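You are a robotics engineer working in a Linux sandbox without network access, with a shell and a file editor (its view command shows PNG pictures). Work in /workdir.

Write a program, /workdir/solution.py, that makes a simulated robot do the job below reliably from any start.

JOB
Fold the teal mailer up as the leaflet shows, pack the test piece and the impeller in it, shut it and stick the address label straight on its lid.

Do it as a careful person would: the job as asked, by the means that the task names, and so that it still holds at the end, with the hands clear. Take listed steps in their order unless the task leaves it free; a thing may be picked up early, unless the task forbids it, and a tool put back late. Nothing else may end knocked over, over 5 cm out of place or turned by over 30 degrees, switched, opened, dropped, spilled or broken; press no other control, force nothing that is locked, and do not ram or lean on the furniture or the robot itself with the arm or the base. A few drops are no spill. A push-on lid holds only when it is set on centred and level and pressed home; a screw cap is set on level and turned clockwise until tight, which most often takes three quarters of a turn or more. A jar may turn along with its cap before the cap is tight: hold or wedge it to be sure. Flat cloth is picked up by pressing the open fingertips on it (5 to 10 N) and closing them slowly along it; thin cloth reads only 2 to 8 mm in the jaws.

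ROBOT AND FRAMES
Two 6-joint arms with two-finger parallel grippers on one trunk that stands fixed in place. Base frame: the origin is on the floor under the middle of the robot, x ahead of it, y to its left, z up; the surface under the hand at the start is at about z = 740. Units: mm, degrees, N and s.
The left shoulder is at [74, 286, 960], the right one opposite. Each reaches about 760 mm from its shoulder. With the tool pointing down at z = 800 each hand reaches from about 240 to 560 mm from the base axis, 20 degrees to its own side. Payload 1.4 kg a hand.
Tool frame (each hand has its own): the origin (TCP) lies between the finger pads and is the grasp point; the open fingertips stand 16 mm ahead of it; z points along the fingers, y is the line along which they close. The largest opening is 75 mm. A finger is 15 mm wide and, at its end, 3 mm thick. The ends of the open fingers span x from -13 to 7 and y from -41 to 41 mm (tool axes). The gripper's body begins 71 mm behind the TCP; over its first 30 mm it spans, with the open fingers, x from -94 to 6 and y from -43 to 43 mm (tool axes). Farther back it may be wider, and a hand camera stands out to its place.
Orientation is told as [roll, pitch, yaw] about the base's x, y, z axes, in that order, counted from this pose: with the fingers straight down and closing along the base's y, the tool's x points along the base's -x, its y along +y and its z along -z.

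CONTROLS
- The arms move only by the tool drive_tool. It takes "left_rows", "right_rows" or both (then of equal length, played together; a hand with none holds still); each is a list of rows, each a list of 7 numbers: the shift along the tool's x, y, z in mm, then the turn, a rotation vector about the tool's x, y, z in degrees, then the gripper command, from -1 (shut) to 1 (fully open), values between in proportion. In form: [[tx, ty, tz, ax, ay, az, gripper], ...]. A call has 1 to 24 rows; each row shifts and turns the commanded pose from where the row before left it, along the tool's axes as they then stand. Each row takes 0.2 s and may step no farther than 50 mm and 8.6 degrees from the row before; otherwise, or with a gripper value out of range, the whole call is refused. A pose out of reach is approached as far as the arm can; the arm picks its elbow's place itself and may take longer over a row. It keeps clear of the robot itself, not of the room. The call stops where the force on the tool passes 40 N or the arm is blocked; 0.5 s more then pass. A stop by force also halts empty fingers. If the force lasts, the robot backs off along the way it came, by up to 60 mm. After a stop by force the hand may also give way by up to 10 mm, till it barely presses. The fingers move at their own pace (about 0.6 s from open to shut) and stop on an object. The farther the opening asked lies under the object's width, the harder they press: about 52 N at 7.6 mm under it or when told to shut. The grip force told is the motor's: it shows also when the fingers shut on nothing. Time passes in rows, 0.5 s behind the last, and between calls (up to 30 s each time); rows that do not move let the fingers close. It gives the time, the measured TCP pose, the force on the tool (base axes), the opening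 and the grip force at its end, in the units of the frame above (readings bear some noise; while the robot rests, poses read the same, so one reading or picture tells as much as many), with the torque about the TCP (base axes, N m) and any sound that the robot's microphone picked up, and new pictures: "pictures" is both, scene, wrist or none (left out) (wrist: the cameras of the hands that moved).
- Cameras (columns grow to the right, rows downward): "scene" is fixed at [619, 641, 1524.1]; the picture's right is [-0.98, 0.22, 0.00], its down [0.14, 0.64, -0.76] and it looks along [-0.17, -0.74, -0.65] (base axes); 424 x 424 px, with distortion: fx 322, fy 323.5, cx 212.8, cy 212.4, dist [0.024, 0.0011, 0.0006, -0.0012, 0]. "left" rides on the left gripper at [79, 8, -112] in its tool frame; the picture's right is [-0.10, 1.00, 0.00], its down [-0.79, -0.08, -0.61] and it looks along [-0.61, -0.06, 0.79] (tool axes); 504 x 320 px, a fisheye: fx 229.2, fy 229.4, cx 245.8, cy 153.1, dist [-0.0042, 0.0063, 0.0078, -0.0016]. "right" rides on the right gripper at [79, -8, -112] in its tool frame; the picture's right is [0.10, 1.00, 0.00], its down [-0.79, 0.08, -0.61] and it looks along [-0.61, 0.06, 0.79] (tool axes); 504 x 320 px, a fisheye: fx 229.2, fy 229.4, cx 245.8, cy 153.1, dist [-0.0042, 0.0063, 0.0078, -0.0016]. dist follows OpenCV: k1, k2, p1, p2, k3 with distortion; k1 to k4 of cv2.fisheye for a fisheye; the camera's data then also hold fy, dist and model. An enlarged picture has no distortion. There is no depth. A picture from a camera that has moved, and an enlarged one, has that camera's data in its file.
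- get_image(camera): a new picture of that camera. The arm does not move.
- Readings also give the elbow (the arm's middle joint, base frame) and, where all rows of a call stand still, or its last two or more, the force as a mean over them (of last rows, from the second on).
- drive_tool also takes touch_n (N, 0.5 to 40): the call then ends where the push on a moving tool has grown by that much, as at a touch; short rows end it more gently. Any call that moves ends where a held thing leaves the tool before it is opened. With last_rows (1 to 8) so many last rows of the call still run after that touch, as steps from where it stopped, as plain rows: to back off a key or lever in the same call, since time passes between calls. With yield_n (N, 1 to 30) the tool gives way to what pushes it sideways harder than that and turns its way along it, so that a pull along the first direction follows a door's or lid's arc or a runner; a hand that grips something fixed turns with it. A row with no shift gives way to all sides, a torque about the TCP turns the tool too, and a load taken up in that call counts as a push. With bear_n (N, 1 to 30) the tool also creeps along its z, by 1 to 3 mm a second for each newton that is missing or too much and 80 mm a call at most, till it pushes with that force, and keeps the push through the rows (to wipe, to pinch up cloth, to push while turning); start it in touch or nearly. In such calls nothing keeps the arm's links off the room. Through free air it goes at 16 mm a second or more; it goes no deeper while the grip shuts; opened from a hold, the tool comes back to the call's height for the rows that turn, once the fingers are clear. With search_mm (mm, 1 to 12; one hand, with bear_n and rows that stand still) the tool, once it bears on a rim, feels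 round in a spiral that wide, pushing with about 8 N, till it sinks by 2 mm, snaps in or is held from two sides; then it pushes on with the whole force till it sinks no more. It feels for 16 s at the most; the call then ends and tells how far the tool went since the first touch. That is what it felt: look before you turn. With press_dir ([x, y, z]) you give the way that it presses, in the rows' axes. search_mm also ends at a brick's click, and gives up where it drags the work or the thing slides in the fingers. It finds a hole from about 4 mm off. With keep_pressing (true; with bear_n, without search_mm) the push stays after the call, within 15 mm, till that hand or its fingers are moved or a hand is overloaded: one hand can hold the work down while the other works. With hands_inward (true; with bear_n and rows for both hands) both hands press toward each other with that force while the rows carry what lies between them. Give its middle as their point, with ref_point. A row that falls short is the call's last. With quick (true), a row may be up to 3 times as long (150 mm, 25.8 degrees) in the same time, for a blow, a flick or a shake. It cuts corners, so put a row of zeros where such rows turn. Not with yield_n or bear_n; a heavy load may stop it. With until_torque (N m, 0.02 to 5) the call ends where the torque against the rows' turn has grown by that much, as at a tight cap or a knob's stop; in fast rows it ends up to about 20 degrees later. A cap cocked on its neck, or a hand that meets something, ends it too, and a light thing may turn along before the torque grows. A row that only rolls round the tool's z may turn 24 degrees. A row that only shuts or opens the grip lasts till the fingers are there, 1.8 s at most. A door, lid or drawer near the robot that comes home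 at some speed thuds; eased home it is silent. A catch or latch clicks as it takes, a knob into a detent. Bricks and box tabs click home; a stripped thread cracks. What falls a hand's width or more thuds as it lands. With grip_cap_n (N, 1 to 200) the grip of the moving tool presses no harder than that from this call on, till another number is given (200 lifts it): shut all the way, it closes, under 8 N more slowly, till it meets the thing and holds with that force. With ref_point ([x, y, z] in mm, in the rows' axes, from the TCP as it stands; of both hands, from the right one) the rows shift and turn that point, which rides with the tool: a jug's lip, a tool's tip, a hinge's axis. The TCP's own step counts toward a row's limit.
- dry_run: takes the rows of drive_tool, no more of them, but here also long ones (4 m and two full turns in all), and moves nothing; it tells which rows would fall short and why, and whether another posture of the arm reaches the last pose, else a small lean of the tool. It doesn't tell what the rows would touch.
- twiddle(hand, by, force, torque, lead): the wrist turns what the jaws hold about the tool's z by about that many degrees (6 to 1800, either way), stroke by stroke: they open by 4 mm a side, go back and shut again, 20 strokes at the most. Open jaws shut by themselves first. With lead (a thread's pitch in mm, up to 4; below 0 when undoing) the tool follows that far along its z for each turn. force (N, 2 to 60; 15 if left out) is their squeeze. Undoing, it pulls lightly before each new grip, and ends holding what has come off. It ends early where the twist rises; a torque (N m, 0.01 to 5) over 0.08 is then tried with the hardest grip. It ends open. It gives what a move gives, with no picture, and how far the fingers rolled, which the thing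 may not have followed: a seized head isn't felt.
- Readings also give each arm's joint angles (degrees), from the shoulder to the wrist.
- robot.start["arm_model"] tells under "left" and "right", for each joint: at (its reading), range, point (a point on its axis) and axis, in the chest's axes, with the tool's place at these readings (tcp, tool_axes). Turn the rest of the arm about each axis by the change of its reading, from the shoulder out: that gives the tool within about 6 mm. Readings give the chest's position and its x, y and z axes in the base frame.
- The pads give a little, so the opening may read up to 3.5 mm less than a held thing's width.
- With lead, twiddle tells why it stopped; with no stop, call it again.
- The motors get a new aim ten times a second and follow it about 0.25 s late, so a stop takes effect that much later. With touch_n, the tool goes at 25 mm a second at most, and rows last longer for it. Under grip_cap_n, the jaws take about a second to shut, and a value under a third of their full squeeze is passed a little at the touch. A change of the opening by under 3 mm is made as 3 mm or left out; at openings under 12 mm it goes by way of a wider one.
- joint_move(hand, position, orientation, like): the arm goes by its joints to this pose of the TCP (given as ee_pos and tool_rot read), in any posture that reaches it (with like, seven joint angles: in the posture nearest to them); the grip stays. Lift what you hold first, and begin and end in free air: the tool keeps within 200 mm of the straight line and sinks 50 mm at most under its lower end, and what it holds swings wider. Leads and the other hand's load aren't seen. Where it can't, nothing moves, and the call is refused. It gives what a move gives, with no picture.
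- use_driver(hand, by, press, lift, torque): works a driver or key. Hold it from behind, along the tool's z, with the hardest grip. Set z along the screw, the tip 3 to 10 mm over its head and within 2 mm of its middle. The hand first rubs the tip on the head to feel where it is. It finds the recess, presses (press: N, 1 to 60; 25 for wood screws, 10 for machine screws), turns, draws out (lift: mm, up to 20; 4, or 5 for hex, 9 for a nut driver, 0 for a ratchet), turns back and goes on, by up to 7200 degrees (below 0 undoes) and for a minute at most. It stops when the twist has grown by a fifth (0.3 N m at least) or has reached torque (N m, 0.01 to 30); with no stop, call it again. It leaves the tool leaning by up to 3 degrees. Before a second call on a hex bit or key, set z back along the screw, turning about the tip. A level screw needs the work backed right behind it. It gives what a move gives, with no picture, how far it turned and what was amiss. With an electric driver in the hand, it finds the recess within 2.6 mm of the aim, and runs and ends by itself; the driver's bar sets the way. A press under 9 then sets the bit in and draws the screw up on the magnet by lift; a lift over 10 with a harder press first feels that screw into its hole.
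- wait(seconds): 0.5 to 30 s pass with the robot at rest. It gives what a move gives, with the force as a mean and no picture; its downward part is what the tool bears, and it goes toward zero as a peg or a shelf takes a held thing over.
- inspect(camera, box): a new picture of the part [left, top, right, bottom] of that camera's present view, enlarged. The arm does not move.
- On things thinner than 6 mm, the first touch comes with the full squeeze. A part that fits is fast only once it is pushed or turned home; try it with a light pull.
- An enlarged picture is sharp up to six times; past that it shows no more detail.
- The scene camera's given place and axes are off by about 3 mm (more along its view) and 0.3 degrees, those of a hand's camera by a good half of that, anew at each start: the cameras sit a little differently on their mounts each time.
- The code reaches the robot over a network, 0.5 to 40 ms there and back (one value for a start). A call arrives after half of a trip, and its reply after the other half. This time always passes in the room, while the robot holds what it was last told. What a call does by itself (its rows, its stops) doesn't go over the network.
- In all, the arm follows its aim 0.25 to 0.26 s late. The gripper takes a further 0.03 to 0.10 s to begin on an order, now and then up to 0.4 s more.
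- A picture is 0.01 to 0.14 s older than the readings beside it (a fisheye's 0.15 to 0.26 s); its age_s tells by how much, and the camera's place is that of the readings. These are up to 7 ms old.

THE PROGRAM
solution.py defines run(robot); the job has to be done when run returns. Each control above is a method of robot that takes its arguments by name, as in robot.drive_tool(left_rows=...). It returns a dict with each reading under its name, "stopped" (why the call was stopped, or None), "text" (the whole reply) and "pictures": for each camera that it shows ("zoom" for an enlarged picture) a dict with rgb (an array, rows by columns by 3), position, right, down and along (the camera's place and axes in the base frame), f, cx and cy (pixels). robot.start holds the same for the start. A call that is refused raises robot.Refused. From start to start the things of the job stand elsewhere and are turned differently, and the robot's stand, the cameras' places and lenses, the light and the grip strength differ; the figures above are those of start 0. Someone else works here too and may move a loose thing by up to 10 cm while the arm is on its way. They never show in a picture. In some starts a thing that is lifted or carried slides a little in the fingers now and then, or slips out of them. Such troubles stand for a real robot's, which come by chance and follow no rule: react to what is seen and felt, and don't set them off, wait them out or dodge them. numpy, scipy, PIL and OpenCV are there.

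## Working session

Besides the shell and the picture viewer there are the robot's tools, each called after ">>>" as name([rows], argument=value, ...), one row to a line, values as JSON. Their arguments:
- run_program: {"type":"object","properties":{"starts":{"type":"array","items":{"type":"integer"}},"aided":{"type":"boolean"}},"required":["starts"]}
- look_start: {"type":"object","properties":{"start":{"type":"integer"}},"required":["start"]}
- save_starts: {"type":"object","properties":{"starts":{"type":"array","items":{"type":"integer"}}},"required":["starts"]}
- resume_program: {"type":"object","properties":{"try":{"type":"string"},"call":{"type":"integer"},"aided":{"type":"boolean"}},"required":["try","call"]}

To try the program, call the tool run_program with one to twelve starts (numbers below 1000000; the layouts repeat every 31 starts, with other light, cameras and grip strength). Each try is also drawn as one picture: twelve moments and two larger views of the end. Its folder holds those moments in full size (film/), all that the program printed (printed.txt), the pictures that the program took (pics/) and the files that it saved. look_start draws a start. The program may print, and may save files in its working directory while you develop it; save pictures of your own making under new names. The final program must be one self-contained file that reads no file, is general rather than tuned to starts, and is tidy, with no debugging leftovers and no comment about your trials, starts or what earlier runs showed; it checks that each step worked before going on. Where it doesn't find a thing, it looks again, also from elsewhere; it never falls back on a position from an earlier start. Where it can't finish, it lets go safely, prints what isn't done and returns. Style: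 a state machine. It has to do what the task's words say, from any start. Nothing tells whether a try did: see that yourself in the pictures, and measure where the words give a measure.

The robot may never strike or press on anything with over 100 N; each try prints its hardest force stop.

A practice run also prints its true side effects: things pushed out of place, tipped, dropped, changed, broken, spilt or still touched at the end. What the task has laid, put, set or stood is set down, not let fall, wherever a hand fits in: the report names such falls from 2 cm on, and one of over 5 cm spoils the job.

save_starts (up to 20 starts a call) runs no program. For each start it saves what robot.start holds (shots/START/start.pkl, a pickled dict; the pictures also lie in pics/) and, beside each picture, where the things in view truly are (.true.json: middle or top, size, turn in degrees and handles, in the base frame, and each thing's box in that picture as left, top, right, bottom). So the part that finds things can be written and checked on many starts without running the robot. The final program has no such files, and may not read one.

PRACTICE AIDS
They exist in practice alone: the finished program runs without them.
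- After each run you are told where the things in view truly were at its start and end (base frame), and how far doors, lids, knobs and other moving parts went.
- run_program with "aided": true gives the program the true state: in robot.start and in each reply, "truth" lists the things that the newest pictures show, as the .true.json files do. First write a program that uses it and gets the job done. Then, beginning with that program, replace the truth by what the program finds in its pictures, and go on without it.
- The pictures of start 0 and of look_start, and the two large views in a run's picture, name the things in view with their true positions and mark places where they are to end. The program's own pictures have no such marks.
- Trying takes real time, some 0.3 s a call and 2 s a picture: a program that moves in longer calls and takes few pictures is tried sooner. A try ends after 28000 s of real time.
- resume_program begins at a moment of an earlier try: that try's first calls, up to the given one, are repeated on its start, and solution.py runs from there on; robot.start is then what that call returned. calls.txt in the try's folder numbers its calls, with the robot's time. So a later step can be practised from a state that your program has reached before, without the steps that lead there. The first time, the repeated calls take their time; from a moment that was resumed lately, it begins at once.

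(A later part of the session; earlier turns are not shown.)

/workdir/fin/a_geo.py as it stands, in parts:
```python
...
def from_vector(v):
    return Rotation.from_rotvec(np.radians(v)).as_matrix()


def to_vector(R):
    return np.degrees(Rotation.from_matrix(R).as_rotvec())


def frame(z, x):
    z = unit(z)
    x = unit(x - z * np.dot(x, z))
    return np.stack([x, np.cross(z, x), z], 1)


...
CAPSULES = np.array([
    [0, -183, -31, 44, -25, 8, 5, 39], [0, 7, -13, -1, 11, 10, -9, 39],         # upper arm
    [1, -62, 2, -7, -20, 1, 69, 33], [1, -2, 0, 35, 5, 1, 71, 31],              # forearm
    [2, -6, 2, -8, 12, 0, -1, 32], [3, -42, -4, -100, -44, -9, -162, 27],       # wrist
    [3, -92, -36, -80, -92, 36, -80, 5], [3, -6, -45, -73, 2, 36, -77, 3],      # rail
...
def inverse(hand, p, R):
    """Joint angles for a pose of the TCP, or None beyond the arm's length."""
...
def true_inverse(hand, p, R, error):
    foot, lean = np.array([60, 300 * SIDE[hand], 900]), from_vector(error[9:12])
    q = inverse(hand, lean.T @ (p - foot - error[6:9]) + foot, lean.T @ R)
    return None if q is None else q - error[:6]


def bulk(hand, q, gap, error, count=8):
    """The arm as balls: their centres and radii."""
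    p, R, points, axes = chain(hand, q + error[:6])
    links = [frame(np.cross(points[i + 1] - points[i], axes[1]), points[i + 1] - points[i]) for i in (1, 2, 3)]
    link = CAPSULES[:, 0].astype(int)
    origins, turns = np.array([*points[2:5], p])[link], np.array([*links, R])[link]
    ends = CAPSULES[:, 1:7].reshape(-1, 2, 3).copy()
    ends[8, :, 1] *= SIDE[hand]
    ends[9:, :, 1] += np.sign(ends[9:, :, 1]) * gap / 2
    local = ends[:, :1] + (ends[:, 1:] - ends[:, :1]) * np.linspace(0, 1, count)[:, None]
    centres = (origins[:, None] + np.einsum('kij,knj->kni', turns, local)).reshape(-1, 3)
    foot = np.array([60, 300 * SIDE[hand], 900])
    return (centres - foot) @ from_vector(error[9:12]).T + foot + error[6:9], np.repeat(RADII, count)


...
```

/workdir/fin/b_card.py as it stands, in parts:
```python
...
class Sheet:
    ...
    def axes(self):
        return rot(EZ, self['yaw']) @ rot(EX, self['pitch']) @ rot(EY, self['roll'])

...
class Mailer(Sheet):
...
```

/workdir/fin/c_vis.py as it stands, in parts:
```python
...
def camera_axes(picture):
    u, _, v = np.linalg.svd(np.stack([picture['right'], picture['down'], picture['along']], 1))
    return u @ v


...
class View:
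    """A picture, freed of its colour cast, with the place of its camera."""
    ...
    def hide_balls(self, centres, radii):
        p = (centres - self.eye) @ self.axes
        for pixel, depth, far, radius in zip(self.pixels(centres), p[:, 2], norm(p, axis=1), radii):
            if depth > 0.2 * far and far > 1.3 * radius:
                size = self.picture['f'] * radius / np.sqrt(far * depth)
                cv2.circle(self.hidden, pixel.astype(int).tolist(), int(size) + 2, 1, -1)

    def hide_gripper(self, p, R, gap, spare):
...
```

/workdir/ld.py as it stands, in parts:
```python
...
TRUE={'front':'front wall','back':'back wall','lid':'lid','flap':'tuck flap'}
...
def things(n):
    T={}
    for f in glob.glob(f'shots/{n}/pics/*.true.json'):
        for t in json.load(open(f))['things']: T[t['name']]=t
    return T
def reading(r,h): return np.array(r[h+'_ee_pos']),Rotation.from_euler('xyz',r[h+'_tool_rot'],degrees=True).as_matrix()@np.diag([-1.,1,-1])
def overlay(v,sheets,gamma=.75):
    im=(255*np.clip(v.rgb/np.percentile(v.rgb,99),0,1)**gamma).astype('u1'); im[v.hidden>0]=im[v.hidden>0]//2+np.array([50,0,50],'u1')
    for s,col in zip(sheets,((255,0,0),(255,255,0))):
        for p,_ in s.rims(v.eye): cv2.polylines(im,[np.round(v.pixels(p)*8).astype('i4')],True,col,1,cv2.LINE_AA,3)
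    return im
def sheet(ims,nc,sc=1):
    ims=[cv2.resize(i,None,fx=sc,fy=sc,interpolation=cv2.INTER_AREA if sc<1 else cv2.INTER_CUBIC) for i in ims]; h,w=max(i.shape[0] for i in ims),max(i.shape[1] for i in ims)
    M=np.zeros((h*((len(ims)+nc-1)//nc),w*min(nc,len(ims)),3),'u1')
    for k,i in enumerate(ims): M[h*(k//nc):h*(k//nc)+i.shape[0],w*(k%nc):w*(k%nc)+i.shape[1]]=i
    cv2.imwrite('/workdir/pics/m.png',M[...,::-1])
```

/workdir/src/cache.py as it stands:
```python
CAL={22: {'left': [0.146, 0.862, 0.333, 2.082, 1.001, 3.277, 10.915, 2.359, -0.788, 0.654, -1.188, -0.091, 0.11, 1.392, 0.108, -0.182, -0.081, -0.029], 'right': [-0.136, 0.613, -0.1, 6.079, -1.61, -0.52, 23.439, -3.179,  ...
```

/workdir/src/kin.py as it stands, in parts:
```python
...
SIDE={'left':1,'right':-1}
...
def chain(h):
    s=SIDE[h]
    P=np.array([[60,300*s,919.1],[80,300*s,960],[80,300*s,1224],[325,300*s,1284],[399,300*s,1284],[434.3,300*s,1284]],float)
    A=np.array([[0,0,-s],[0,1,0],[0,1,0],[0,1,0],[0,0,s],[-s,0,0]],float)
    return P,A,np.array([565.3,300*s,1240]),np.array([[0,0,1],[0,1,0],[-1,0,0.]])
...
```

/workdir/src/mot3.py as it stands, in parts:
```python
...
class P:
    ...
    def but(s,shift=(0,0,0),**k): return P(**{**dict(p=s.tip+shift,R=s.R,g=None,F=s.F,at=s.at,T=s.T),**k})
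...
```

```bash
cd /workdir && cat src/s3.py; cat dv dv.py; cat src/e3.py; cat pm.py
```

```text
PARK={h:P((300,60+270*SIDE[h],930),pointing(-25*SIDE[h],70,180)) for h in SIDE}
def release(b,m):
    b.go(**{h:[b.des[h].free(g=30),b.des[h].free(),b.des[h].free(-b.des[h].R[:,2]*85)] for h in SIDE}); look(b,m,'left'); look(b,m,'right')
def seat(b,m,s):
    h=HAND[s]; o=HAND[-s]; R=aimed(m,s,20,75,270); Q=lambda z,f=0,g=None:P(m.W(s*90,0,z),R,g,f*unit(R[:,2]-.5*EZ))
    b.swing(**{h:Q(105,g=0),o:P(m.W(-s*110,-30,120),aimed(m,-s,70,40,180))}); b.go(**{h:[Q(70),Q(67,3)]})
    for f in (8,14,20,26):
        b.go(**{h:[Q(66,f)]}); show(b,m,h,f); look(b,m,o,update=False)
    b.go(**{h:[Q(66),Q(110)]}); look(b,m,o)
def seat1(b,m): seat(b,m,-1)
def seat2(b,m): seat(b,m,1)
STAGES+=[release,seat1,seat2]
def pack(b,m):
    h='left'; b.swing(right=PARK['right'])
    for name,x in (('test piece',28),('impeller',-33)):
        t=b.truth[name]; p=np.array([*t['centre'][:2],TABLE+5])
        a,=best(b,h,[(P(p,pointing(k,62,180)),) for k in ([t['yaw']+k for k in (0,90,180,270)] if x>0 else [0,15,30])])
        c=P(m.W(x,-6,8),aimed(m,-1,0,62,180)); out=-c.R[:,2]
        b.swing(left=P(m.W(-150,-60,170),c.R,75)); b.swing(left=a.free((0,0,70),75)); b.go(left=[a,a.but(g=40),a,a,a.free((0,0,90))],step=25); show(b,m,h)
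        b.swing(left=P(m.W(-150,-50,100),c.R)); b.go(left=[P(m.W(x,-40,100),c.R),P(m.W(x,-12,70),c.R),c.free((0,0,10)),c,c.but(F=-2*EZ)]); show(b,m,h)
        b.go(left=[c.but(g=60),c,c,P(m.W(x,-12,70),c.R),P(m.W(x,-40,100),c.R)]); look(b,m,h); print(b.truth[name])
STAGES+=[pack]
PITCH={1:15,-1:30}; DEPTH={1:62,-1:58}
def edge(m,s,x,n=0,g=None,F=(0,0,0),finger=0,lid=None):
    """A hand at the lid's side s, the jaws across the lid; n is the way in from the lid's middle plane."""
    R,t=m.frame('lid',**({} if lid is None else dict(lid=lid))); c,si=cs(PITCH[s]); T=frame([-s*c,-si,0],[s*si,-c,0])
    return P(R@[s*x,119.5+DEPTH[s],1.5+n]+t,R@T,g,R@F,at=(1,np.sign(T[2,1])*finger,16))
def grab(b,m):
    w=edge(m,1,62); b.swing(right=edge(m,1,165,g=44),left=PARK['left']); b.go(right=[w,w.but(g=0),w,w]); show(b,m,'right')
def wing(b,m,s):
    h=HAND[s]; o=HAND[-s]; H=b.des[o]; r=42
    def at(a,gap=58):
        c,si=cs(a); n=moment(max(a,0),101)/r*850
        return edge(m,s,82.2+r*c+4*si,r*si-4*c,gap,(-s*n*si,0,n*c*(a<90)),gap/2+1.5)
    w=at(-22).free(g=58); v=edge(m,s,165,-20,58,finger=30.5)
    if s<0: b.swing(**{h:v})
    else: b.go(**{h:[b.des[h].but(g=24),b.des[h].but(),edge(m,s,160),edge(m,s,160,-20,finger=13.5),v]})
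    path=[w]+[at(a) for a in (0,22,45,68,90,105)]
    b.go(**{h:path,o:[H.but(F=-w.F) for w in path]},step=14); show(b,m,h); show(b,m,o); look(b,m,h,update=False)
    w=edge(m,s,56,1.5)
    b.go(**{h:[at(120,48),at(135,40),edge(m,s,54,10,28),edge(m,s,55,5,16),w.but(g=0),w,w,w],o:[H]},step=14); show(b,m,h); show(b,m,o); look(b,m,h,update=False)
    m.a['wing'+SIGN[s]]=98
def wing1(b,m): wing(b,m,-1)
def wing2(b,m): wing(b,m,1)
def corner(m,lid,a,gap,r=36,x=10,al=None,F=(0,0,0),g=True):
    """The left hand's near finger on the flap's back, r from its crease."""
    R,t=m.frame('flap',lid=lid,flap=a); T=aimed(m,-1,0,124-lid if al is None else al,90)
    return P(R@[x,229+r,-2]+t,T,gap,R@F,at=(1,-np.sign(T[:,1]@m.M[:,1])*(gap/2+1.5),16))
def flap(b,m):
    h='left'; L=42
    b.go(left=[b.des[h].but(g=24),b.des[h].but(),edge(m,-1,90,2),edge(m,-1,140,15)]); look(b,m,h)
    b.go(right=[edge(m,1,56,1.5,lid=a) for a in (14,28,L)]); m.a['lid']=L; show(b,m,'right'); look(b,m,h,update=False)
    H=b.des['right']; r=38
    at=lambda a,gap=68:corner(m,L,a,gap,r,F=(0,0,moment(max(a,0),156)/r*850))
    b.swing(left=P(m.W(-120,-60,240),at(0).R,68)); b.go(left=[at(0).free((0,0,40)),at(0).free((0,0,10))])
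    path=[at(a) for a in (0,20,40,60,80,95)]
    b.go(left=path,right=[H.but(F=-w.F*[1,1,0]) for w in path],step=12); show(b,m,h); show(b,m,'right'); look(b,m,h,update=False); look(b,m,update=False)
STAGES+=[grab,wing1,wing2,flap]
def vee(m,lid,g=None,F=(0,0,0),x=10,D=31):
    """The corner between lid and flap in the left hand's jaws."""
    R,t=m.frame('lid',lid=lid); T=aimed(m,-1,0,123-lid,90)
    return P(R@[x,229,1.5]+t+D*T[:,2],T,g,m.M@F)
def pinch(b,m):
    h='left'; L=m.a['lid']; H=b.des['right']; w=vee(m,L,52,(0,2,-2))
    b.go(left=[w],right=[H.but(F=.3*H.F)]); show(b,m,h); look(b,m,h,update=False)
    w=vee(m,L,30,(0,0,-1)); b.go(left=[w]*6,right=[H.free()]); show(b,m,h); look(b,m,h,update=False)
def pinch(b,m):
    h='left'; L=m.a['lid']; H=b.des['right']; w=vee(m,L,54,(0,2,-2))
    b.go(left=[w],right=[H.but(F=.3*H.F)]); show(b,m,h); look(b,m,h,update=False)
    w=vee(m,L,30,(0,0,-1)); b.go(left=[w]*6,kw=dict(grip_cap_n=15)); b.go(right=[H.free()]); show(b,m,h); look(b,m,h,update=False)
    b.go(right=[H.free(g=22),H.free(),edge(m,1,90,2),edge(m,1,135,5)]); show(b,m,h); look(b,m,'right',update=False)
def shut(b,m):
    h='left'; L=m.a['lid']
    for a in (50,57,64):
        b.go(left=[vee(m,a,F=(0,0,-2))]); show(b,m,h); look(b,m,'right',update=False)
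    def at(a,gap,f=3,al=59):
        R,t=m.frame('lid',lid=a); T=aimed(m,-1,0,al,90)
        return P(R@[10,229-37,0]+t,T,gap,f*R[:,2],at=(1,np.sign(T[:,1]@m.M[:,1])*gap/2,16))
    b.go(left=[at(65,44),at(66,52),at(68,60),at(70,66)]); show(b,m,h); look(b,m,'right',update=False)
    for a,f in ((78,4),(86,6),(90,10),(90,18)):
        b.go(left=[at(a,66,f)]); show(b,m,h); look(b,m,'right',update=False)
    b.go(left=[at(90,66,0),at(90,66,0).free((0,0,60))]); look(b,m,'right'); b.call('wait',seconds=10); look(b,m,'right'); look(b,m)
STAGES+=[pinch,shut]
def turn(b,m):
    to=Box((465,-10),-62)
    def at(x,s,out=0,f=0,up=0): return P(x.W(s*(97+out),0,42+up),aimed(x,s,55+s*(-90-x.yaw)*.8,50,180),0,x.M@[-s*f,0,0])
    both=lambda x,**k:{HAND[s]:at(x,s,**k) for s in (1,-1)}
    b.go(right=[b.des['right'].free((0,-40,40),0)],left=[b.des['left'].free((0,0,40),0)]); b.swing(**both(m,out=30,up=70))
    way=[both(m,out=15),both(m),both(m,f=6)]+[both(Box(m.c+(to.c-m.c)*f,m.yaw+(to.yaw-m.yaw)*f),f=6) for f in (.25,.5,.75,1)]+[both(to),both(to,out=15),both(to,out=30,up=70)]
    b.go(**{h:[w[h] for w in way] for h in SIDE},step=14); m.c[:]=to.c; m.yaw=to.yaw; look(b,m,'left')
def lab(b,cam='left',box=None):
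    if FAKE: return
    r=b.call('get_image',camera=cam) if box is None else b.call('inspect',camera=cam,box=box); m=NOW['m']
    for t in r['truth']:
        if t['name']=='address label':
            x=b.truth['teal mailer']; print('   label',rot(EZ,-x['yaw'])@(np.array(t['centre'])-[*x['centre'][:2],TABLE]),t['yaw']-x['yaw'],t['tilt'],t['foot_top_z'],'box',x['centre'],x['yaw'],'gap',b.r['right_finger_gap'])
def peel(b,m):
    t=b.truth['address label']; c=np.array(t['centre']); L=rot(EZ,t['yaw']+90); h='right'
    B=L@rot(EY,55); z=B@[*cs(0),0]; n=B[:,2]; R=np.stack([np.cross(n,z),n,z],1)
    Q=lambda x,z,gap:P(c+L@[-45+x,0,z],R,gap,at=(1,-gap/2,16))
    b.swing(right=Q(-20,60,50)); b.go(right=[Q(-12,0,50),Q(5,-13,50)],step=12); show(b,m,h)
    b.go(right=[Q(10,-11,50),Q(12,-5,50),Q(13,0,50)]+[Q(13,2,g) for g in (42,34,26,19,12,6,0,0,0)],step=4); lab(b,'right')
    b.go(right=[Q(17,15,0),Q(24,30,0),Q(38,55,0),Q(45,75,0),Q(45,110,0)],step=8); lab(b,'right')
def stick(b,m):
    h='right'; W,M=m.W,m.M; t=b.truth['address label']; p,R=b.true(h); X=25; Z=66
    G=np.stack([EZ,EX,EY],1); c=np.array(t['centre']); print((c-p-R@[1,0,16])@R@G)
    def at(y,z,pitch=32,g=None,F=(0,0,0)): return P(W(X,y,z),M@rot(EZ,90)@rot(EY,pitch)@G.T,g,M@F)
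    b.swing(right=at(-19,Z+90),left=P(W(-60,20,Z+70),aimed(m,-1,95,48,180),0))
    b.go(right=[at(-19,Z+55)]); show(b,m,h); lab(b)
    b.go(right=[at(-19,Z+42)],step=4); show(b,m,h); lab(b)
    b.go(right=[at(-23,Z+32),at(-27,Z+20),at(-29.5,Z+10),at(-30,Z+6)],step=4); show(b,m,h); lab(b)
    Rl=aimed(m,-1,95,48,180); Q=lambda x,y,z,f=0:P(W(x,y,Z+z),Rl,F=f*Rl[:,2])
    b.go(left=[Q(X,28,25),Q(X,28,0),Q(X,28,-2,8)],step=15); show(b,m,'left'); lab(b)
    b.go(right=[at(-30,Z+12,g=12),at(-30,Z+12)]); lab(b)
    b.go(right=[at(-40,Z+12),at(-55,Z+14)],step=4); show(b,m,h); lab(b)
    b.go(right=[at(-80,Z+40)]); lab(b,'right')
    b.go(left=[Q(X,28,0),Q(X,28,40)]); lab(b); look(b,m)
STAGES+=[turn,peel,stick]
#!/bin/bash
python3 dv.py "$@" 2>&1 | cut -c1-170 | tail -${T:-30}
"""dv.py FILES [RUN:MARK] : builds solution.py for development and checks it on a fake robot"""
import sys,pickle,base64,glob,json
files=sys.argv[1].split(','); res=None
if len(sys.argv)>2:
    run,name=sys.argv[2].split(':'); d=sorted(glob.glob(f'runs/{run}*'))[0]; blob=pickle.load(open(d+'/marks.pkl','rb'))[name]
    res=(name,base64.b64encode(blob).decode()); print('resume',d,'call',pickle.loads(blob)[0]['calls'])
src=''.join(open(f'src/{f}.py').read() for f in ['kin','col','mot3','box','cache','dev']+files)+f'RESUME={res!r}\n'
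open('solution.py','w').write(src); g={}; exec(compile(src,'solution.py','exec'),g); globals().update(g); g['FAKE']=True
class Fake:
    Refused=RuntimeError
    def __init__(s,n):
        s.start=pickle.load(open(f'shots/{n}/start.pkl','rb')); s.start['truth']=sum([json.load(open(f))['things'] for f in glob.glob(f'shots/{n}/pics/*.true.json')],[])
        s.r={k:v for k,v in s.start.items() if k not in('truth',)}; s.r['stopped']=None; s.t=0
        if res:
            for h,(p,R) in pickle.loads(blob)[0]['cmd'].items(): s.r[h+'_ee_pos'],s.r[h+'_tool_rot']=p,torpy(R)
    def drive_tool(s,**k):
        s.r=dict(s.r); s.t+=.5+.2*len(k.get('left_rows') or k['right_rows'])
        for h in SIDE:
            p,R=np.array(s.r[h+'_ee_pos']),rpy(s.r[h+'_tool_rot'])
            for w in k.get(h+'_rows',[]): p,R=p+R@w[:3],R@rv(w[3:6])
            s.r[h+'_ee_pos'],s.r[h+'_tool_rot']=p,torpy(R)
        return s.r
    def get_image(s,**k): return s.r
    wait=inspect=get_image
g['Bot'].true=(lambda f:lambda s,h:(s.des[h].p,s.des[h].R) if hasattr(s,'des') else f(s,h))(g['Bot'].true)
F=Fake(22); g['run'](F); print('robot time',round(F.t))
def run(robot):
    b=Bot(robot); c,M=b.box(); b.strict=False
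    rng=np.random.default_rng(1); out=[]
    park={h:P([300,520*SIDE[h],1000],rot(EZ,30*SIDE[h])@DOWN) for h in SIDE}
    for h in SIDE: b.jm(h,park[h])
    mid=c+M@[0,70,0]
    out.append(('scene',b.zoom(mid,95)))
    for h in SIDE:
        n=0
        while n<24:
            R=pointing(-SIDE[h]*rng.uniform(-20,110),rng.uniform(35,100),rng.uniform(-180,180))
            p=mid+[rng.uniform(-120,60),rng.uniform(-100,100),rng.uniform(60,150)]
            w=P(p,R); q=ik(h,w.p,R)
            if margin(q)<10 or q[2]<25 or q[2]>135: continue
            look=R@[-.4,0,.9]
            if look[2]>-.55: continue
            w0=P(p+rng.uniform(-15,15,3)+[0,0,15],rv(rng.uniform(-4,4,3))@R)
            if margin(ik(h,w0.p,w0.R))<3: continue
            try: b.jm(h,w0)
            except robot.Refused as e: continue
            r=b.go(**{h:[w]}); q0=ik(h,w0.p,w0.R)
            r2=robot.wait(seconds=.5); b.note(r2)
            pic=robot.get_image(camera=h)['pictures'][h]
            out.append((h,pic,b.meas(h),q-q0,q)); n+=1
        b.jm(h,P(b.meas(h)[0]+[0,0,80],b.meas(h)[1])) if margin(ik(h,P(b.meas(h)[0]+[0,0,80],b.meas(h)[1]).p,b.meas(h)[1]))>0 else 0
        b.jm(h,park[h])
    pickle.dump((out,b.truth),open('cal.pkl','wb'))
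import sys,glob
from PIL import Image,ImageDraw
run=sorted(glob.glob('/workdir/runs/%s*'%sys.argv[1]))[-1]; fs=sorted(glob.glob(run+'/pics/*.png'))
a=sys.argv[2]; fs=eval('fs[%s]'%a) if ':' in a else [fs[int(i)] for i in a.split(',')]
nc=int(sys.argv[3]) if len(sys.argv)>3 else 2; sc=float(sys.argv[4]) if len(sys.argv)>4 else 1
ims=[Image.open(f).convert('RGB') for f in fs]; ims=[i.resize((int(i.width*sc),int(i.height*sc)),Image.LANCZOS) for i in ims]
w,h=max(i.width for i in ims),max(i.height for i in ims); M=Image.new('RGB',(w*min(nc,len(ims)),h*((len(ims)+nc-1)//nc)))
for i,(im,f) in enumerate(zip(ims,fs)): ImageDraw.Draw(im).text((3,3),f.split('/')[-1],fill=(255,0,0)); M.paste(im,(w*(i%nc),h*(i//nc)))
M.save('/workdir/pics/m.png'); print(len(fs),M.size)
```

```bash
cd /workdir && cat > /tmp/l1.py <<'E'
exec(open('/workdir/ld.py').read())
for n in range(31):
    T=things(n); r=pickle.load(open(f'shots/{n}/start.pkl','rb'))
    f=lambda k:(f"{T[k]['centre'][0]:4.0f},{T[k]['centre'][1]:4.0f},{T[k].get('yaw',0):4.0f}" if k in T else '      ?       ')
    print(n,'M',f('teal mailer'),'T',f('test piece'),'I',f('impeller'),'L',f('address label'),'cam',np.round(r['pictures']['scene']['position']),'l',np.round(r['left_ee_pos']),'r',np.round(r['right_ee_pos']))
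print(T.keys()); print({k:v for k,v in r['pictures']['left'].items() if k!='rgb'})
ims=[cv2.imread(f'shots/{n}/pics/'+[f for f in os.listdir(f'shots/{n}/pics') if f.endswith('scene.png')][0])[...,::-1] for n in (0,4,6,9,11,22)]
sheet(ims,3)
E
python3 /tmp/l1.py; cat cal3.py
```

```text
0 M  487,-158,  99 T  434, 111, 162 I  428, 209,-119 L  477,-477,-125 cam [ 619.  641. 1524.] l [267.  60. 956.] r [ 341. -198.  956.]
1 M  382,-144,-118 T  242,  75, 118 I  325, 183, 154 L  338,-453, -80 cam [ 281. -866. 1440.] l [274.  32. 986.] r [ 314. -238. 1020.]
2 M  382, -26,-119 T  329, 259,-117 I  252, 141, 166 L  278,-428,-115 cam [  -71. -1036.  1689.] l [325.  86. 956.] r [ 294. -158. 1009.]
3 M  544,  -1,  51 T  538, 310,  69 I  651, 234,  14 L  353,-389, -91 cam [ -72. -988. 1680.] l [254. 472. 977.] r [ 308. -128.  956.]
4 M  378, -60,-115 T  211,  80,-151 I  397, 356,  45 L  232,-335,-112 cam [  56. 1074. 1567.] l [312. 111. 956.] r [ 293. -162. 1011.]
5 M  471, -45,  19 T  442, 373, 167 I  575, 233, 153 L  368,-412, -91 cam [ 363. -768. 1551.] l [316. 107. 957.] r [ 317. -102.  956.]
6 M  414,  79, -43 T  307, 343,  15 I  420, 390,  79 L  406,-194,-106 cam [ -28.  733. 1373.] l [ 283.  275. 1023.] r [ 301. -392.  952.]
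7 M  459, -43, -77 T  604, 314,-102 I  442, 275, -38 L  572,-258, -99 cam [ 156. -450. 1728.] l [311. 540. 957.] r [ 274. -448. 1004.]
8 M  433,  55, -97 T  575, 260, -56 I  495, 429, -89 L  418,-324, -88 cam [-101. 1209. 1991.] l [335. 209. 955.] r [323. -92. 956.]
9 M  485,-149,  20 T  357, 188,-155 I  377, 332, -85 L  248,-429, -93 cam [-348.  340. 2021.] l [267.  70. 987.] r [ 324. -229.  993.]
10 M  483, -36,-130 T  417, 219,-109 I  536, 425, 169 L  419,-375,-101 cam [ 485.  770. 1547.] l [ 252.  472. 1011.] r [ 258.  -86. 1009.]
11 M  487, 111, -74 T  302, 181,  76 I  450, 425, 102 L  437,-255,-125 cam [-168. 1278. 1904.] l [ 321.  233. 1018.] r [ 269.  -43. 1003.]
12 M  448,  20,-118 T  458, 385,  28 I  341, 354, -39 L  530,-399, -67 cam [ 460. -837. 1371.] l [328. 219. 990.] r [268. -61. 994.]
13 M  457,  -4,-110 T  322, 287,-118 I  412, 315, 120 L  504,-295,-115 cam [ -77. 1107. 2041.] l [ 332.  222. 1002.] r [322. -90. 957.]
14 M  422, -86, -94 T  441, 224, -66 I  590, 187,-166 L  512,-427, -69 cam [ 473.  615. 1506.] l [325.  77. 957.] r [ 354. -174.  956.]
15 M  460,-123, -38 T  482, 264,  80 I  512, 163,  98 L  538,-399, -53 cam [ 309.  622. 1484.] l [ 260.   81. 1009.] r [ 327. -222.  984.]
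16 M  496,-112, -21 T  252, 265, 163 I  356, 185,  95 L  366,-371, -81 cam [ 273.  787. 1451.] l [323.  84. 957.] r [ 354. -174.  956.]
17 M  391, -22, 107 T  524, 416, -47 I  365, 285,-121 L  424,-313, -98 cam [ 471. -670. 1564.] l [356. 177. 956.] r [316. -93. 957.]
18 M  467,   9,-121 T  477, 294, -13 I  593, 306,-142 L  421,-374,-121 cam [ 360. -797. 1543.] l [352. 180. 957.] r [ 312. -104.  958.]
19 M  517,-123, 123 T  402, 255,   5 I  491, 197,-116 L  471,-440, -89 cam [ 307. -763. 1564.] l [268.  49. 956.] r [ 332. -213.  956.]
20 M  399,-139,-120 T  562, 185,  81 I  322, 197, -26 L  450,-441, -89 cam [ 443.  704. 1497.] l [320.  95. 957.] r [ 349. -274.  955.]
21 M  445,-101, -98 T  354, 201, 148 I  533, 251,  12 L  444,-471, -59 cam [ 133.  549. 1463.] l [ 262.   88. 1019.] r [ 340. -203.  980.]
22 M  433, -12,-180 T  264, 212,  80 I  492, 318, -51 L  363,-390, -90 cam [ 153.  920. 1708.] l [ 251.  103. 1013.] r [ 359. -167.  955.]
23 M  425, -64,-169 T  559, 199, -43 I  382, 186,  21 L  389,-424, -84 cam [ 270.  595. 1430.] l [ 252.  106. 1015.] r [ 343. -200.  981.]
24 M  429,-151, -44 T  437, 186, 166 I  559, 206,-120 L  328,-479,-129 cam [ 263. -126. 1895.] l [273.  31. 957.] r [ 348. -254.  956.]
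25 M  441,  -7,-135 T  365, 272,-104 I  399, 166, -94 L  392,-359,-114 cam [ 123. -761. 1429.] l [348. 186. 956.] r [ 317. -100.  956.]
26 M  468,-130, -94 T  385, 198,  23 I  577, 120,-146 L  544,-428, -60 cam [ 663. -822. 1501.] l [321.  81. 957.] r [ 322. -228.  956.]
27 M  442,   0, -81 T  318, 324,  45 I  357, 427, 162 L  530,-287, -92 cam [  91.  791. 1392.] l [290. 166. 981.] r [ 285. -424.  986.]
28 M  403,-131, -24 T  361, 319,-159 I  253, 183,  18 L  346,-308,-115 cam [ -127. -1293.  1786.] l [259.  77. 992.] r [ 248. -112. 1024.]
29 M  457,  -7,-140 T  401, 240,  51 I  262, 139,  80 L  313,-268,-112 cam [ 215. -744. 1433.] l [354. 181. 956.] r [ 304. -137. 1013.]
30 M  438,   6,-160 T  399, 198, 127 I  481, 263, -89 L  348,-408,-121 cam [ -20. 1208. 1854.] l [314. 109. 956.] r [ 312. -118.  956.]
dict_keys(['teal mailer', 'test piece', 'teal mailer inside', 'impeller', 'address label', 'teal mailer right back ear', 'teal mailer right front ear', 'teal mailer right wall top', 'teal mailer right inner wall', 'teal mailer right outer wall', 'teal mailer front wall', 'teal mailer right lid wing', 'teal mailer back wall', 'teal mailer lid', 'teal mailer left front ear', 'teal mailer tuck flap'])
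{'position': array([ 235.3,  118.6, 1069.2]), 'right': array([ 0.1,  1. , -0. ]), 'down': array([ 0.8, -0.1,  0.6]), 'along': array([ 0.6, -0.1, -0.8]), 'f': 229.2, 'cx': 245.8, 'cy': 153.1, 'fy': 229.4, 'dist': array([-0.,  0.,  0., -0.]), 'model': 'fisheye', 'age_s': 0.219}
exec(open('src/kin.py').read())
import pickle
from scipy.optimize import least_squares
np.set_printoptions(precision=2,suppress=True,linewidth=220)
res=pickle.load(open('cal1.pkl','rb'))
SIG=np.array([.5,.7,.7,3,2,2, 15,5,5,.6,1,.4, 1.5,1.5,2,.15,.15,.15]); PLAY=np.array([.15,.05,0,.03,.05,.03])
def model(h,q,x):
    p,R=fk(h,q+x[:6]); b=np.array([60,300*SIDE[h],900.]); Rb=rv(x[9:12]); p=Rb@(p-b)+b+x[6:9]; R=Rb@R
    return p+R@x[12:15],R@rv(x[15:18])
C={}
for (s,h),D in res.items():
    D=[d for d in D if d[4]>80 and d[5]<.2]
    def f(v):
        r=[]
        for d in D:
            p,R=model(h,d[0]-PLAY*np.sign(d[3]),v); r+=[*(p-d[1]),*(vr(R@d[2].T)*4)]
        return np.r_[r,v/SIG*.6]
    v=least_squares(f,np.zeros(18),max_nfev=15).x; r=f(v)[:-18].reshape(-1,6)
    print(s,h[0],np.sqrt((r[:,:3]**2).sum(1).mean()).round(2),v); C.setdefault(s,{})[h]=v.round(3).tolist()
open('src/cache.py','w').write('CAL=%r\n'%C)
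```

View /workdir/pics/m.png

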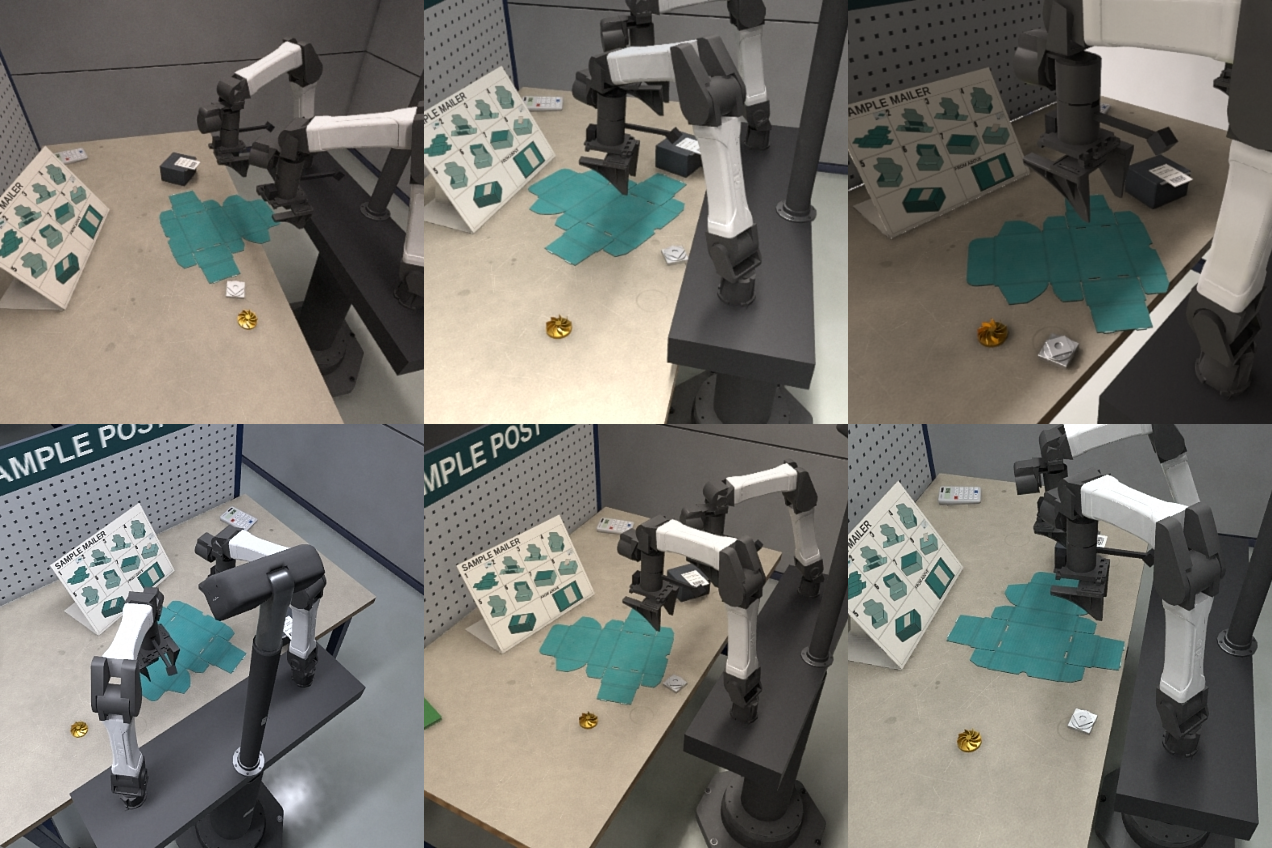

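```bash
cd /workdir && cat > /tmp/v2.py <<'E'
exec(open('/workdir/ld.py').read())
g={}; exec(open('src/kin.py').read()+open('src/col.py').read(),g)
rng=np.random.default_rng(0); w=[0,0,0]
for h in SIDE:
  for _ in range(50):
    q=rng.uniform([-60,0,30,-60,20,-110],[60,70,130,60,160,110])
    p,R=chain(h,q)[:2]; p2,R2=g['fk'](h,q); w[0]=max(w[0],norm(p-p2)+norm(R-R2)); 
    qi=inverse(h,p,R); 
    if norm(qi-q)>1e-3: print('inv',q,qi)
    a0,a1=g['capsules'](h,q,30); c,r=bulk(h,q,30,np.zeros(18)); c=c.reshape(13,8,3)
    e=np.maximum(norm(c[:,0]-a0,axis=1),norm(c[:,-1]-a1,axis=1)); w[1]=np.maximum(w[1],e)
print(w)
for d in sorted(glob.glob('runs/0[45]*')):
    if os.path.exists(d+'/shots.pkl'): S=pickle.load(open(d+'/shots.pkl','rb')); print(d,len(S),''.join(s['name'][0] for s in S))
E
python3 /tmp/v2.py
```

```text
inv [ 16.4  18.9  34.1 -58.  133.9  90.8] [ 16.4  18.9  34.1 302.  133.9  90.8]
[np.float64(4.688788141642282e-13), array([270.2, 261.5, 143.1, 152.5,  13.6,   0. ,   0. ,   0. ,   0. ,   0. ,   0. ,   0. ,   0. ]), 0]
runs/040_start22 7 rrllllz
runs/041_start22 2 rr
runs/042_start22 6 lrrrlr
runs/043_start22 4 lllr
runs/044_start22 6 rlllll
runs/045_start22 9 rrrrrlrrr
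runs/046_start22 7 rrrlrrr
runs/047_start22 13 rrlrrllllrlll
runs/048_start22 12 lllllrlrrrrr
runs/049_start22 3 lrr
runs/050_start22 8 rrrrrrrr
runs/051_start22 8 rrrrrrrr
runs/052_start22 12 lrrrrrrlllll
runs/053_start22 2 ll
runs/054_start22 8 llrrlllz
runs/055_start22 14 llrrrrrrrrrrrz
runs/056_start22 3 rrr
runs/057_start22 0 
runs/058_start22 1 l
runs/059_start22 1 z
```

```bash
cd /workdir && python3 - <<'E'
s=open('fin/a_geo.py').read()
s=s.replace("""    links = [frame(np.cross(points[i + 1] - points[i], axes[1]), points[i + 1] - points[i]) for i in (1, 2, 3)]
""","""    links = [frame(np.cross(along, axes[1]), along) for along in np.diff(points[2:], axis=0)]
""").replace("np.array([*points[2:5], p])[link]","np.array([*points[[3, 4, 4]], p])[link]")
s=s.replace("# upper arm\n","# forearm\n").replace("[1, -2, 0, 35, 5, 1, 71, 31],              # forearm","[1, -2, 0, 35, 5, 1, 71, 31],              # wrist").replace("-162, 27],       # wrist","-162, 27],       # gripper")
open('fin/a_geo.py','w').write(s)
E
python3 /tmp/v2.py | sed -n 2p; cat > /tmp/v3.py <<'E'
exec(open('/workdir/ld.py').read())
np.set_printoptions(precision=3)
for n in (0,1,2,3,22):
    r=pickle.load(open(f'shots/{n}/start.pkl','rb'))
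    for h in SIDE:
        p,R=reading(r,h); pic=r['pictures'][h]; print(n,h,(pic['position']-p)@R,to_vector(R.T@camera_axes(pic)),pic['f'],pic['cx'],pic['rgb'].shape)
print(r['left_ee_pos'],r['left_tool_rot'],r['left_joint angles'],pic['right'],pic['position'])
S=pickle.load(open('runs/054_start22/shots.pkl','rb')); print(S[0].keys(),S[0]['x'],[t for t in S[0]['truth'] if t['name'] in('teal mailer','teal mailer lid')])
E
python3 /tmp/v3.py
```

```text
[np.float64(4.688788141642282e-13), array([0., 0., 0., 0., 0., 0., 0., 0., 0., 0., 0., 0., 0.]), 0]
0 left [  78.64     8.329 -113.043] [-28.283 -31.439  91.825] 229.2 245.8 (320, 504, 3)
0 right [  79.339   -8.254 -112.365] [-30.483 -27.758  81.182] 229.2 245.8 (320, 504, 3)
1 left [  78.591    8.385 -113.175] [-28.403 -31.446  91.676] 229.2 245.8 (320, 504, 3)
1 right [  79.239   -8.69  -112.746] [-30.622 -27.804  81.025] 229.2 245.8 (320, 504, 3)
2 left [  79.411    7.734 -113.14 ] [-28.359 -31.415  91.758] 229.2 245.8 (320, 504, 3)
2 right [  78.504   -7.119 -112.504] [-30.488 -27.7    81.032] 229.2 245.8 (320, 504, 3)
3 left [  78.781    7.23  -113.381] [-28.462 -31.33   91.835] 229.2 245.8 (320, 504, 3)
3 right [  79.247   -7.15  -112.782] [-30.551 -27.737  81.15 ] 229.2 245.8 (320, 504, 3)
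22 left [  78.75     7.921 -113.217] [-28.353 -31.293  91.713] 229.2 245.8 (320, 504, 3)
22 right [  78.733   -8.447 -111.995] [-30.597 -27.594  81.079] 229.2 245.8 (320, 504, 3)
[250.8, 103.0, 1013.3] [-1.2, 0.2, -0.3] [39.4, 7.4, 0.0, 89.2, 82.8, 88.9, 39.1] [-0.099  0.995  0.018] [ 278.7 -177.8 1066.1]
dict_keys(['cam', 'name', 'truth', 'true', 'meas', 'gap', 'x']) {'left': array([ 0.146,  0.862,  0.333,  2.082,  1.001,  3.277, 10.915,  2.359, -0.788,  0.654, -1.188, -0.091,  0.11 ,  1.392,  0.108, -0.182, -0.081, -0.029]), 'right': array([-0.136,  0.613, -0.1  ,  6.079, -1.61 , -0.52 , 23.439, -3.179, -5.722, -0.661, -0.752, -0.088, -0.613, -0.807, -4.054, -0.122, -0.208,  0.003])} [{'name': 'teal mailer', 'centre': [425.0, 53.0, 741.0], 'size': [186.0, 113.0, 3.0], 'yaw': -89.0, 'tilt': 0, 'foot_top_z': [740.0, 743.0]}, {'name': 'teal mailer lid', 'centre': [483.0, 55.0, 859.0], 'moves': 'turns', 'axis': [0.02, -1.0, 0.0], 'pivot': [482.0, 55.0, 804.0], 'now': -1.1, 'shut_open': [90.0, 0.0]}]
```

```bash
cd /workdir && cat >> ld.py <<'E'

def shot_view(s):
    pic=s['cam']; h=s['name']
    if h=='zoom': v=View(pic,pic['position'],camera_axes(pic))
    else:
        p,R=s['meas'][h]; e=(pic['position']-p)@R; A=R.T@camera_axes(pic); x=s['x'][h]; p,R=s['true'][h]
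        v=View(pic,p+R@(x[12:15]+from_vector(x[15:])@e),R@from_vector(x[15:])@A)
    for k in SIDE:
        p,R=s['true'][k]; q=true_inverse(k,p,R,s['x'][k])
        v.hide_gripper(p,R,s['gap'][k],3)
        if k!=h: c,r=bulk(k,q,0,s['x'][k]); v.hide_balls(c[:72],r[:72])
    return v
def truth_mailer(T,m):
    T={t['name'].replace('teal mailer ',''):t for t in T}; st={k:T[v]['now'] for k,v in TRUE.items() if v in T}
    if 'teal mailer' in T: t=T['teal mailer']; st.update(x=t['centre'][0],y=t['centre'][1],yaw=t['yaw'])
    return m.but(**st)
E
cat > /tmp/v4.py <<'E'
exec(open('/workdir/ld.py').read())
rng=np.random.default_rng(0); m=Mailer(front=84,back=83); ims=[]
sig=dict(x=6,y=6,yaw=4,front=6,back=6,lid=8,flap=8,**{k+s:10 for k in ('front ear','back ear','outer','top','inner','wing') for s in '+-'})
for run in sys.argv[1].split(','):
  for i,s in enumerate(pickle.load(open(glob.glob(f'runs/{run}*')[0]+'/shots.pkl','rb'))):
    m=truth_mailer(s['truth'],m)
    if i%int(sys.argv[2]): continue
    v=shot_view(s); g=m.but(**{k:m[k]+rng.normal()*w*.8 for k,w in sig.items()}); t=time.time()
    f,left,seen=fit(g,[v],sig)
    print(run,i,s['name'][0],f'{time.time()-t:.1f}s seen {seen:.2f}',' '.join(f'{k}={f[k]-m[k]:.1f}({left[k]:.1f})' for k in sig if left[k]<.6*sig[k]))
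    ims.append(overlay(v,[f,m]))
sheet(ims[:9],3,.9)
E
python3 /tmp/v4.py 041,042,043,044,045 3
```

```text
041 0 r 1.0s seen 0.51 x=-5.7(1.7) y=2.1(2.9) yaw=-0.5(0.9) front=2.2(1.4) back=-0.5(3.2) lid=-0.1(3.9) flap=2.9(4.2) front ear+=8.6(2.4)
042 0 l 1.0s seen 0.96 x=-0.1(0.3) y=-0.4(1.3) yaw=0.3(0.2) back=-0.8(1.9) lid=1.7(2.9) back ear+=-4.6(1.7) outer+=-1.0(1.1) outer-=0.4(0.8) wing+=1.3(2.1)
042 3 r 1.4s seen 0.73 x=2.6(2.7) y=1.1(1.8) yaw=-1.6(1.2) front=-0.3(1.1) back=2.3(2.0) front ear+=1.1(1.2)
043 0 l 1.1s seen 0.91 x=-0.4(0.3) y=0.1(1.4) yaw=-0.3(0.2) back=-6.4(3.3) outer-=0.0(0.8) top-=3.4(5.9)
043 3 r 1.5s seen 0.22 y=3.0(3.1) yaw=-6.4(1.3) lid=-0.8(4.7) flap=-3.3(4.6) wing+=-1.2(3.5)
044 0 r 1.5s seen 0.20 y=-3.0(3.2) yaw=-4.1(1.6) lid=6.4(4.4) wing+=12.5(3.9)
044 3 l 1.7s seen 0.95 x=1.5(0.3) y=0.2(1.5) yaw=0.3(0.2) outer-=0.4(0.8) top-=0.8(5.9)
045 0 r 1.5s seen 0.76 x=1.3(3.2) y=6.9(2.9) yaw=-2.0(0.8) front=-0.0(2.8) back=8.9(3.1) lid=-11.8(3.5) flap=0.9(2.1) front ear+=0.9(2.1) outer-=-3.7(5.7) wing-=0.8(1.9)
045 3 r 1.7s seen 0.89 x=-1.5(2.5) y=-3.9(2.8) yaw=2.2(0.8) front=-4.0(3.2) back=-1.3(2.7) lid=2.4(4.3) flap=-2.8(2.4) front ear+=-1.7(2.0) back ear-=1.1(2.4) outer-=4.4(1.6) wing-=-0.7(2.2)
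045 6 r 1.4s seen 0.65 x=-0.8(2.3) yaw=0.5(1.1) back=0.8(2.0) lid=-1.5(2.7) flap=0.5(2.7) front ear+=-7.0(5.8) back ear-=-0.2(2.2) outer-=0.1(4.7) wing-=-0.9(3.3)
```

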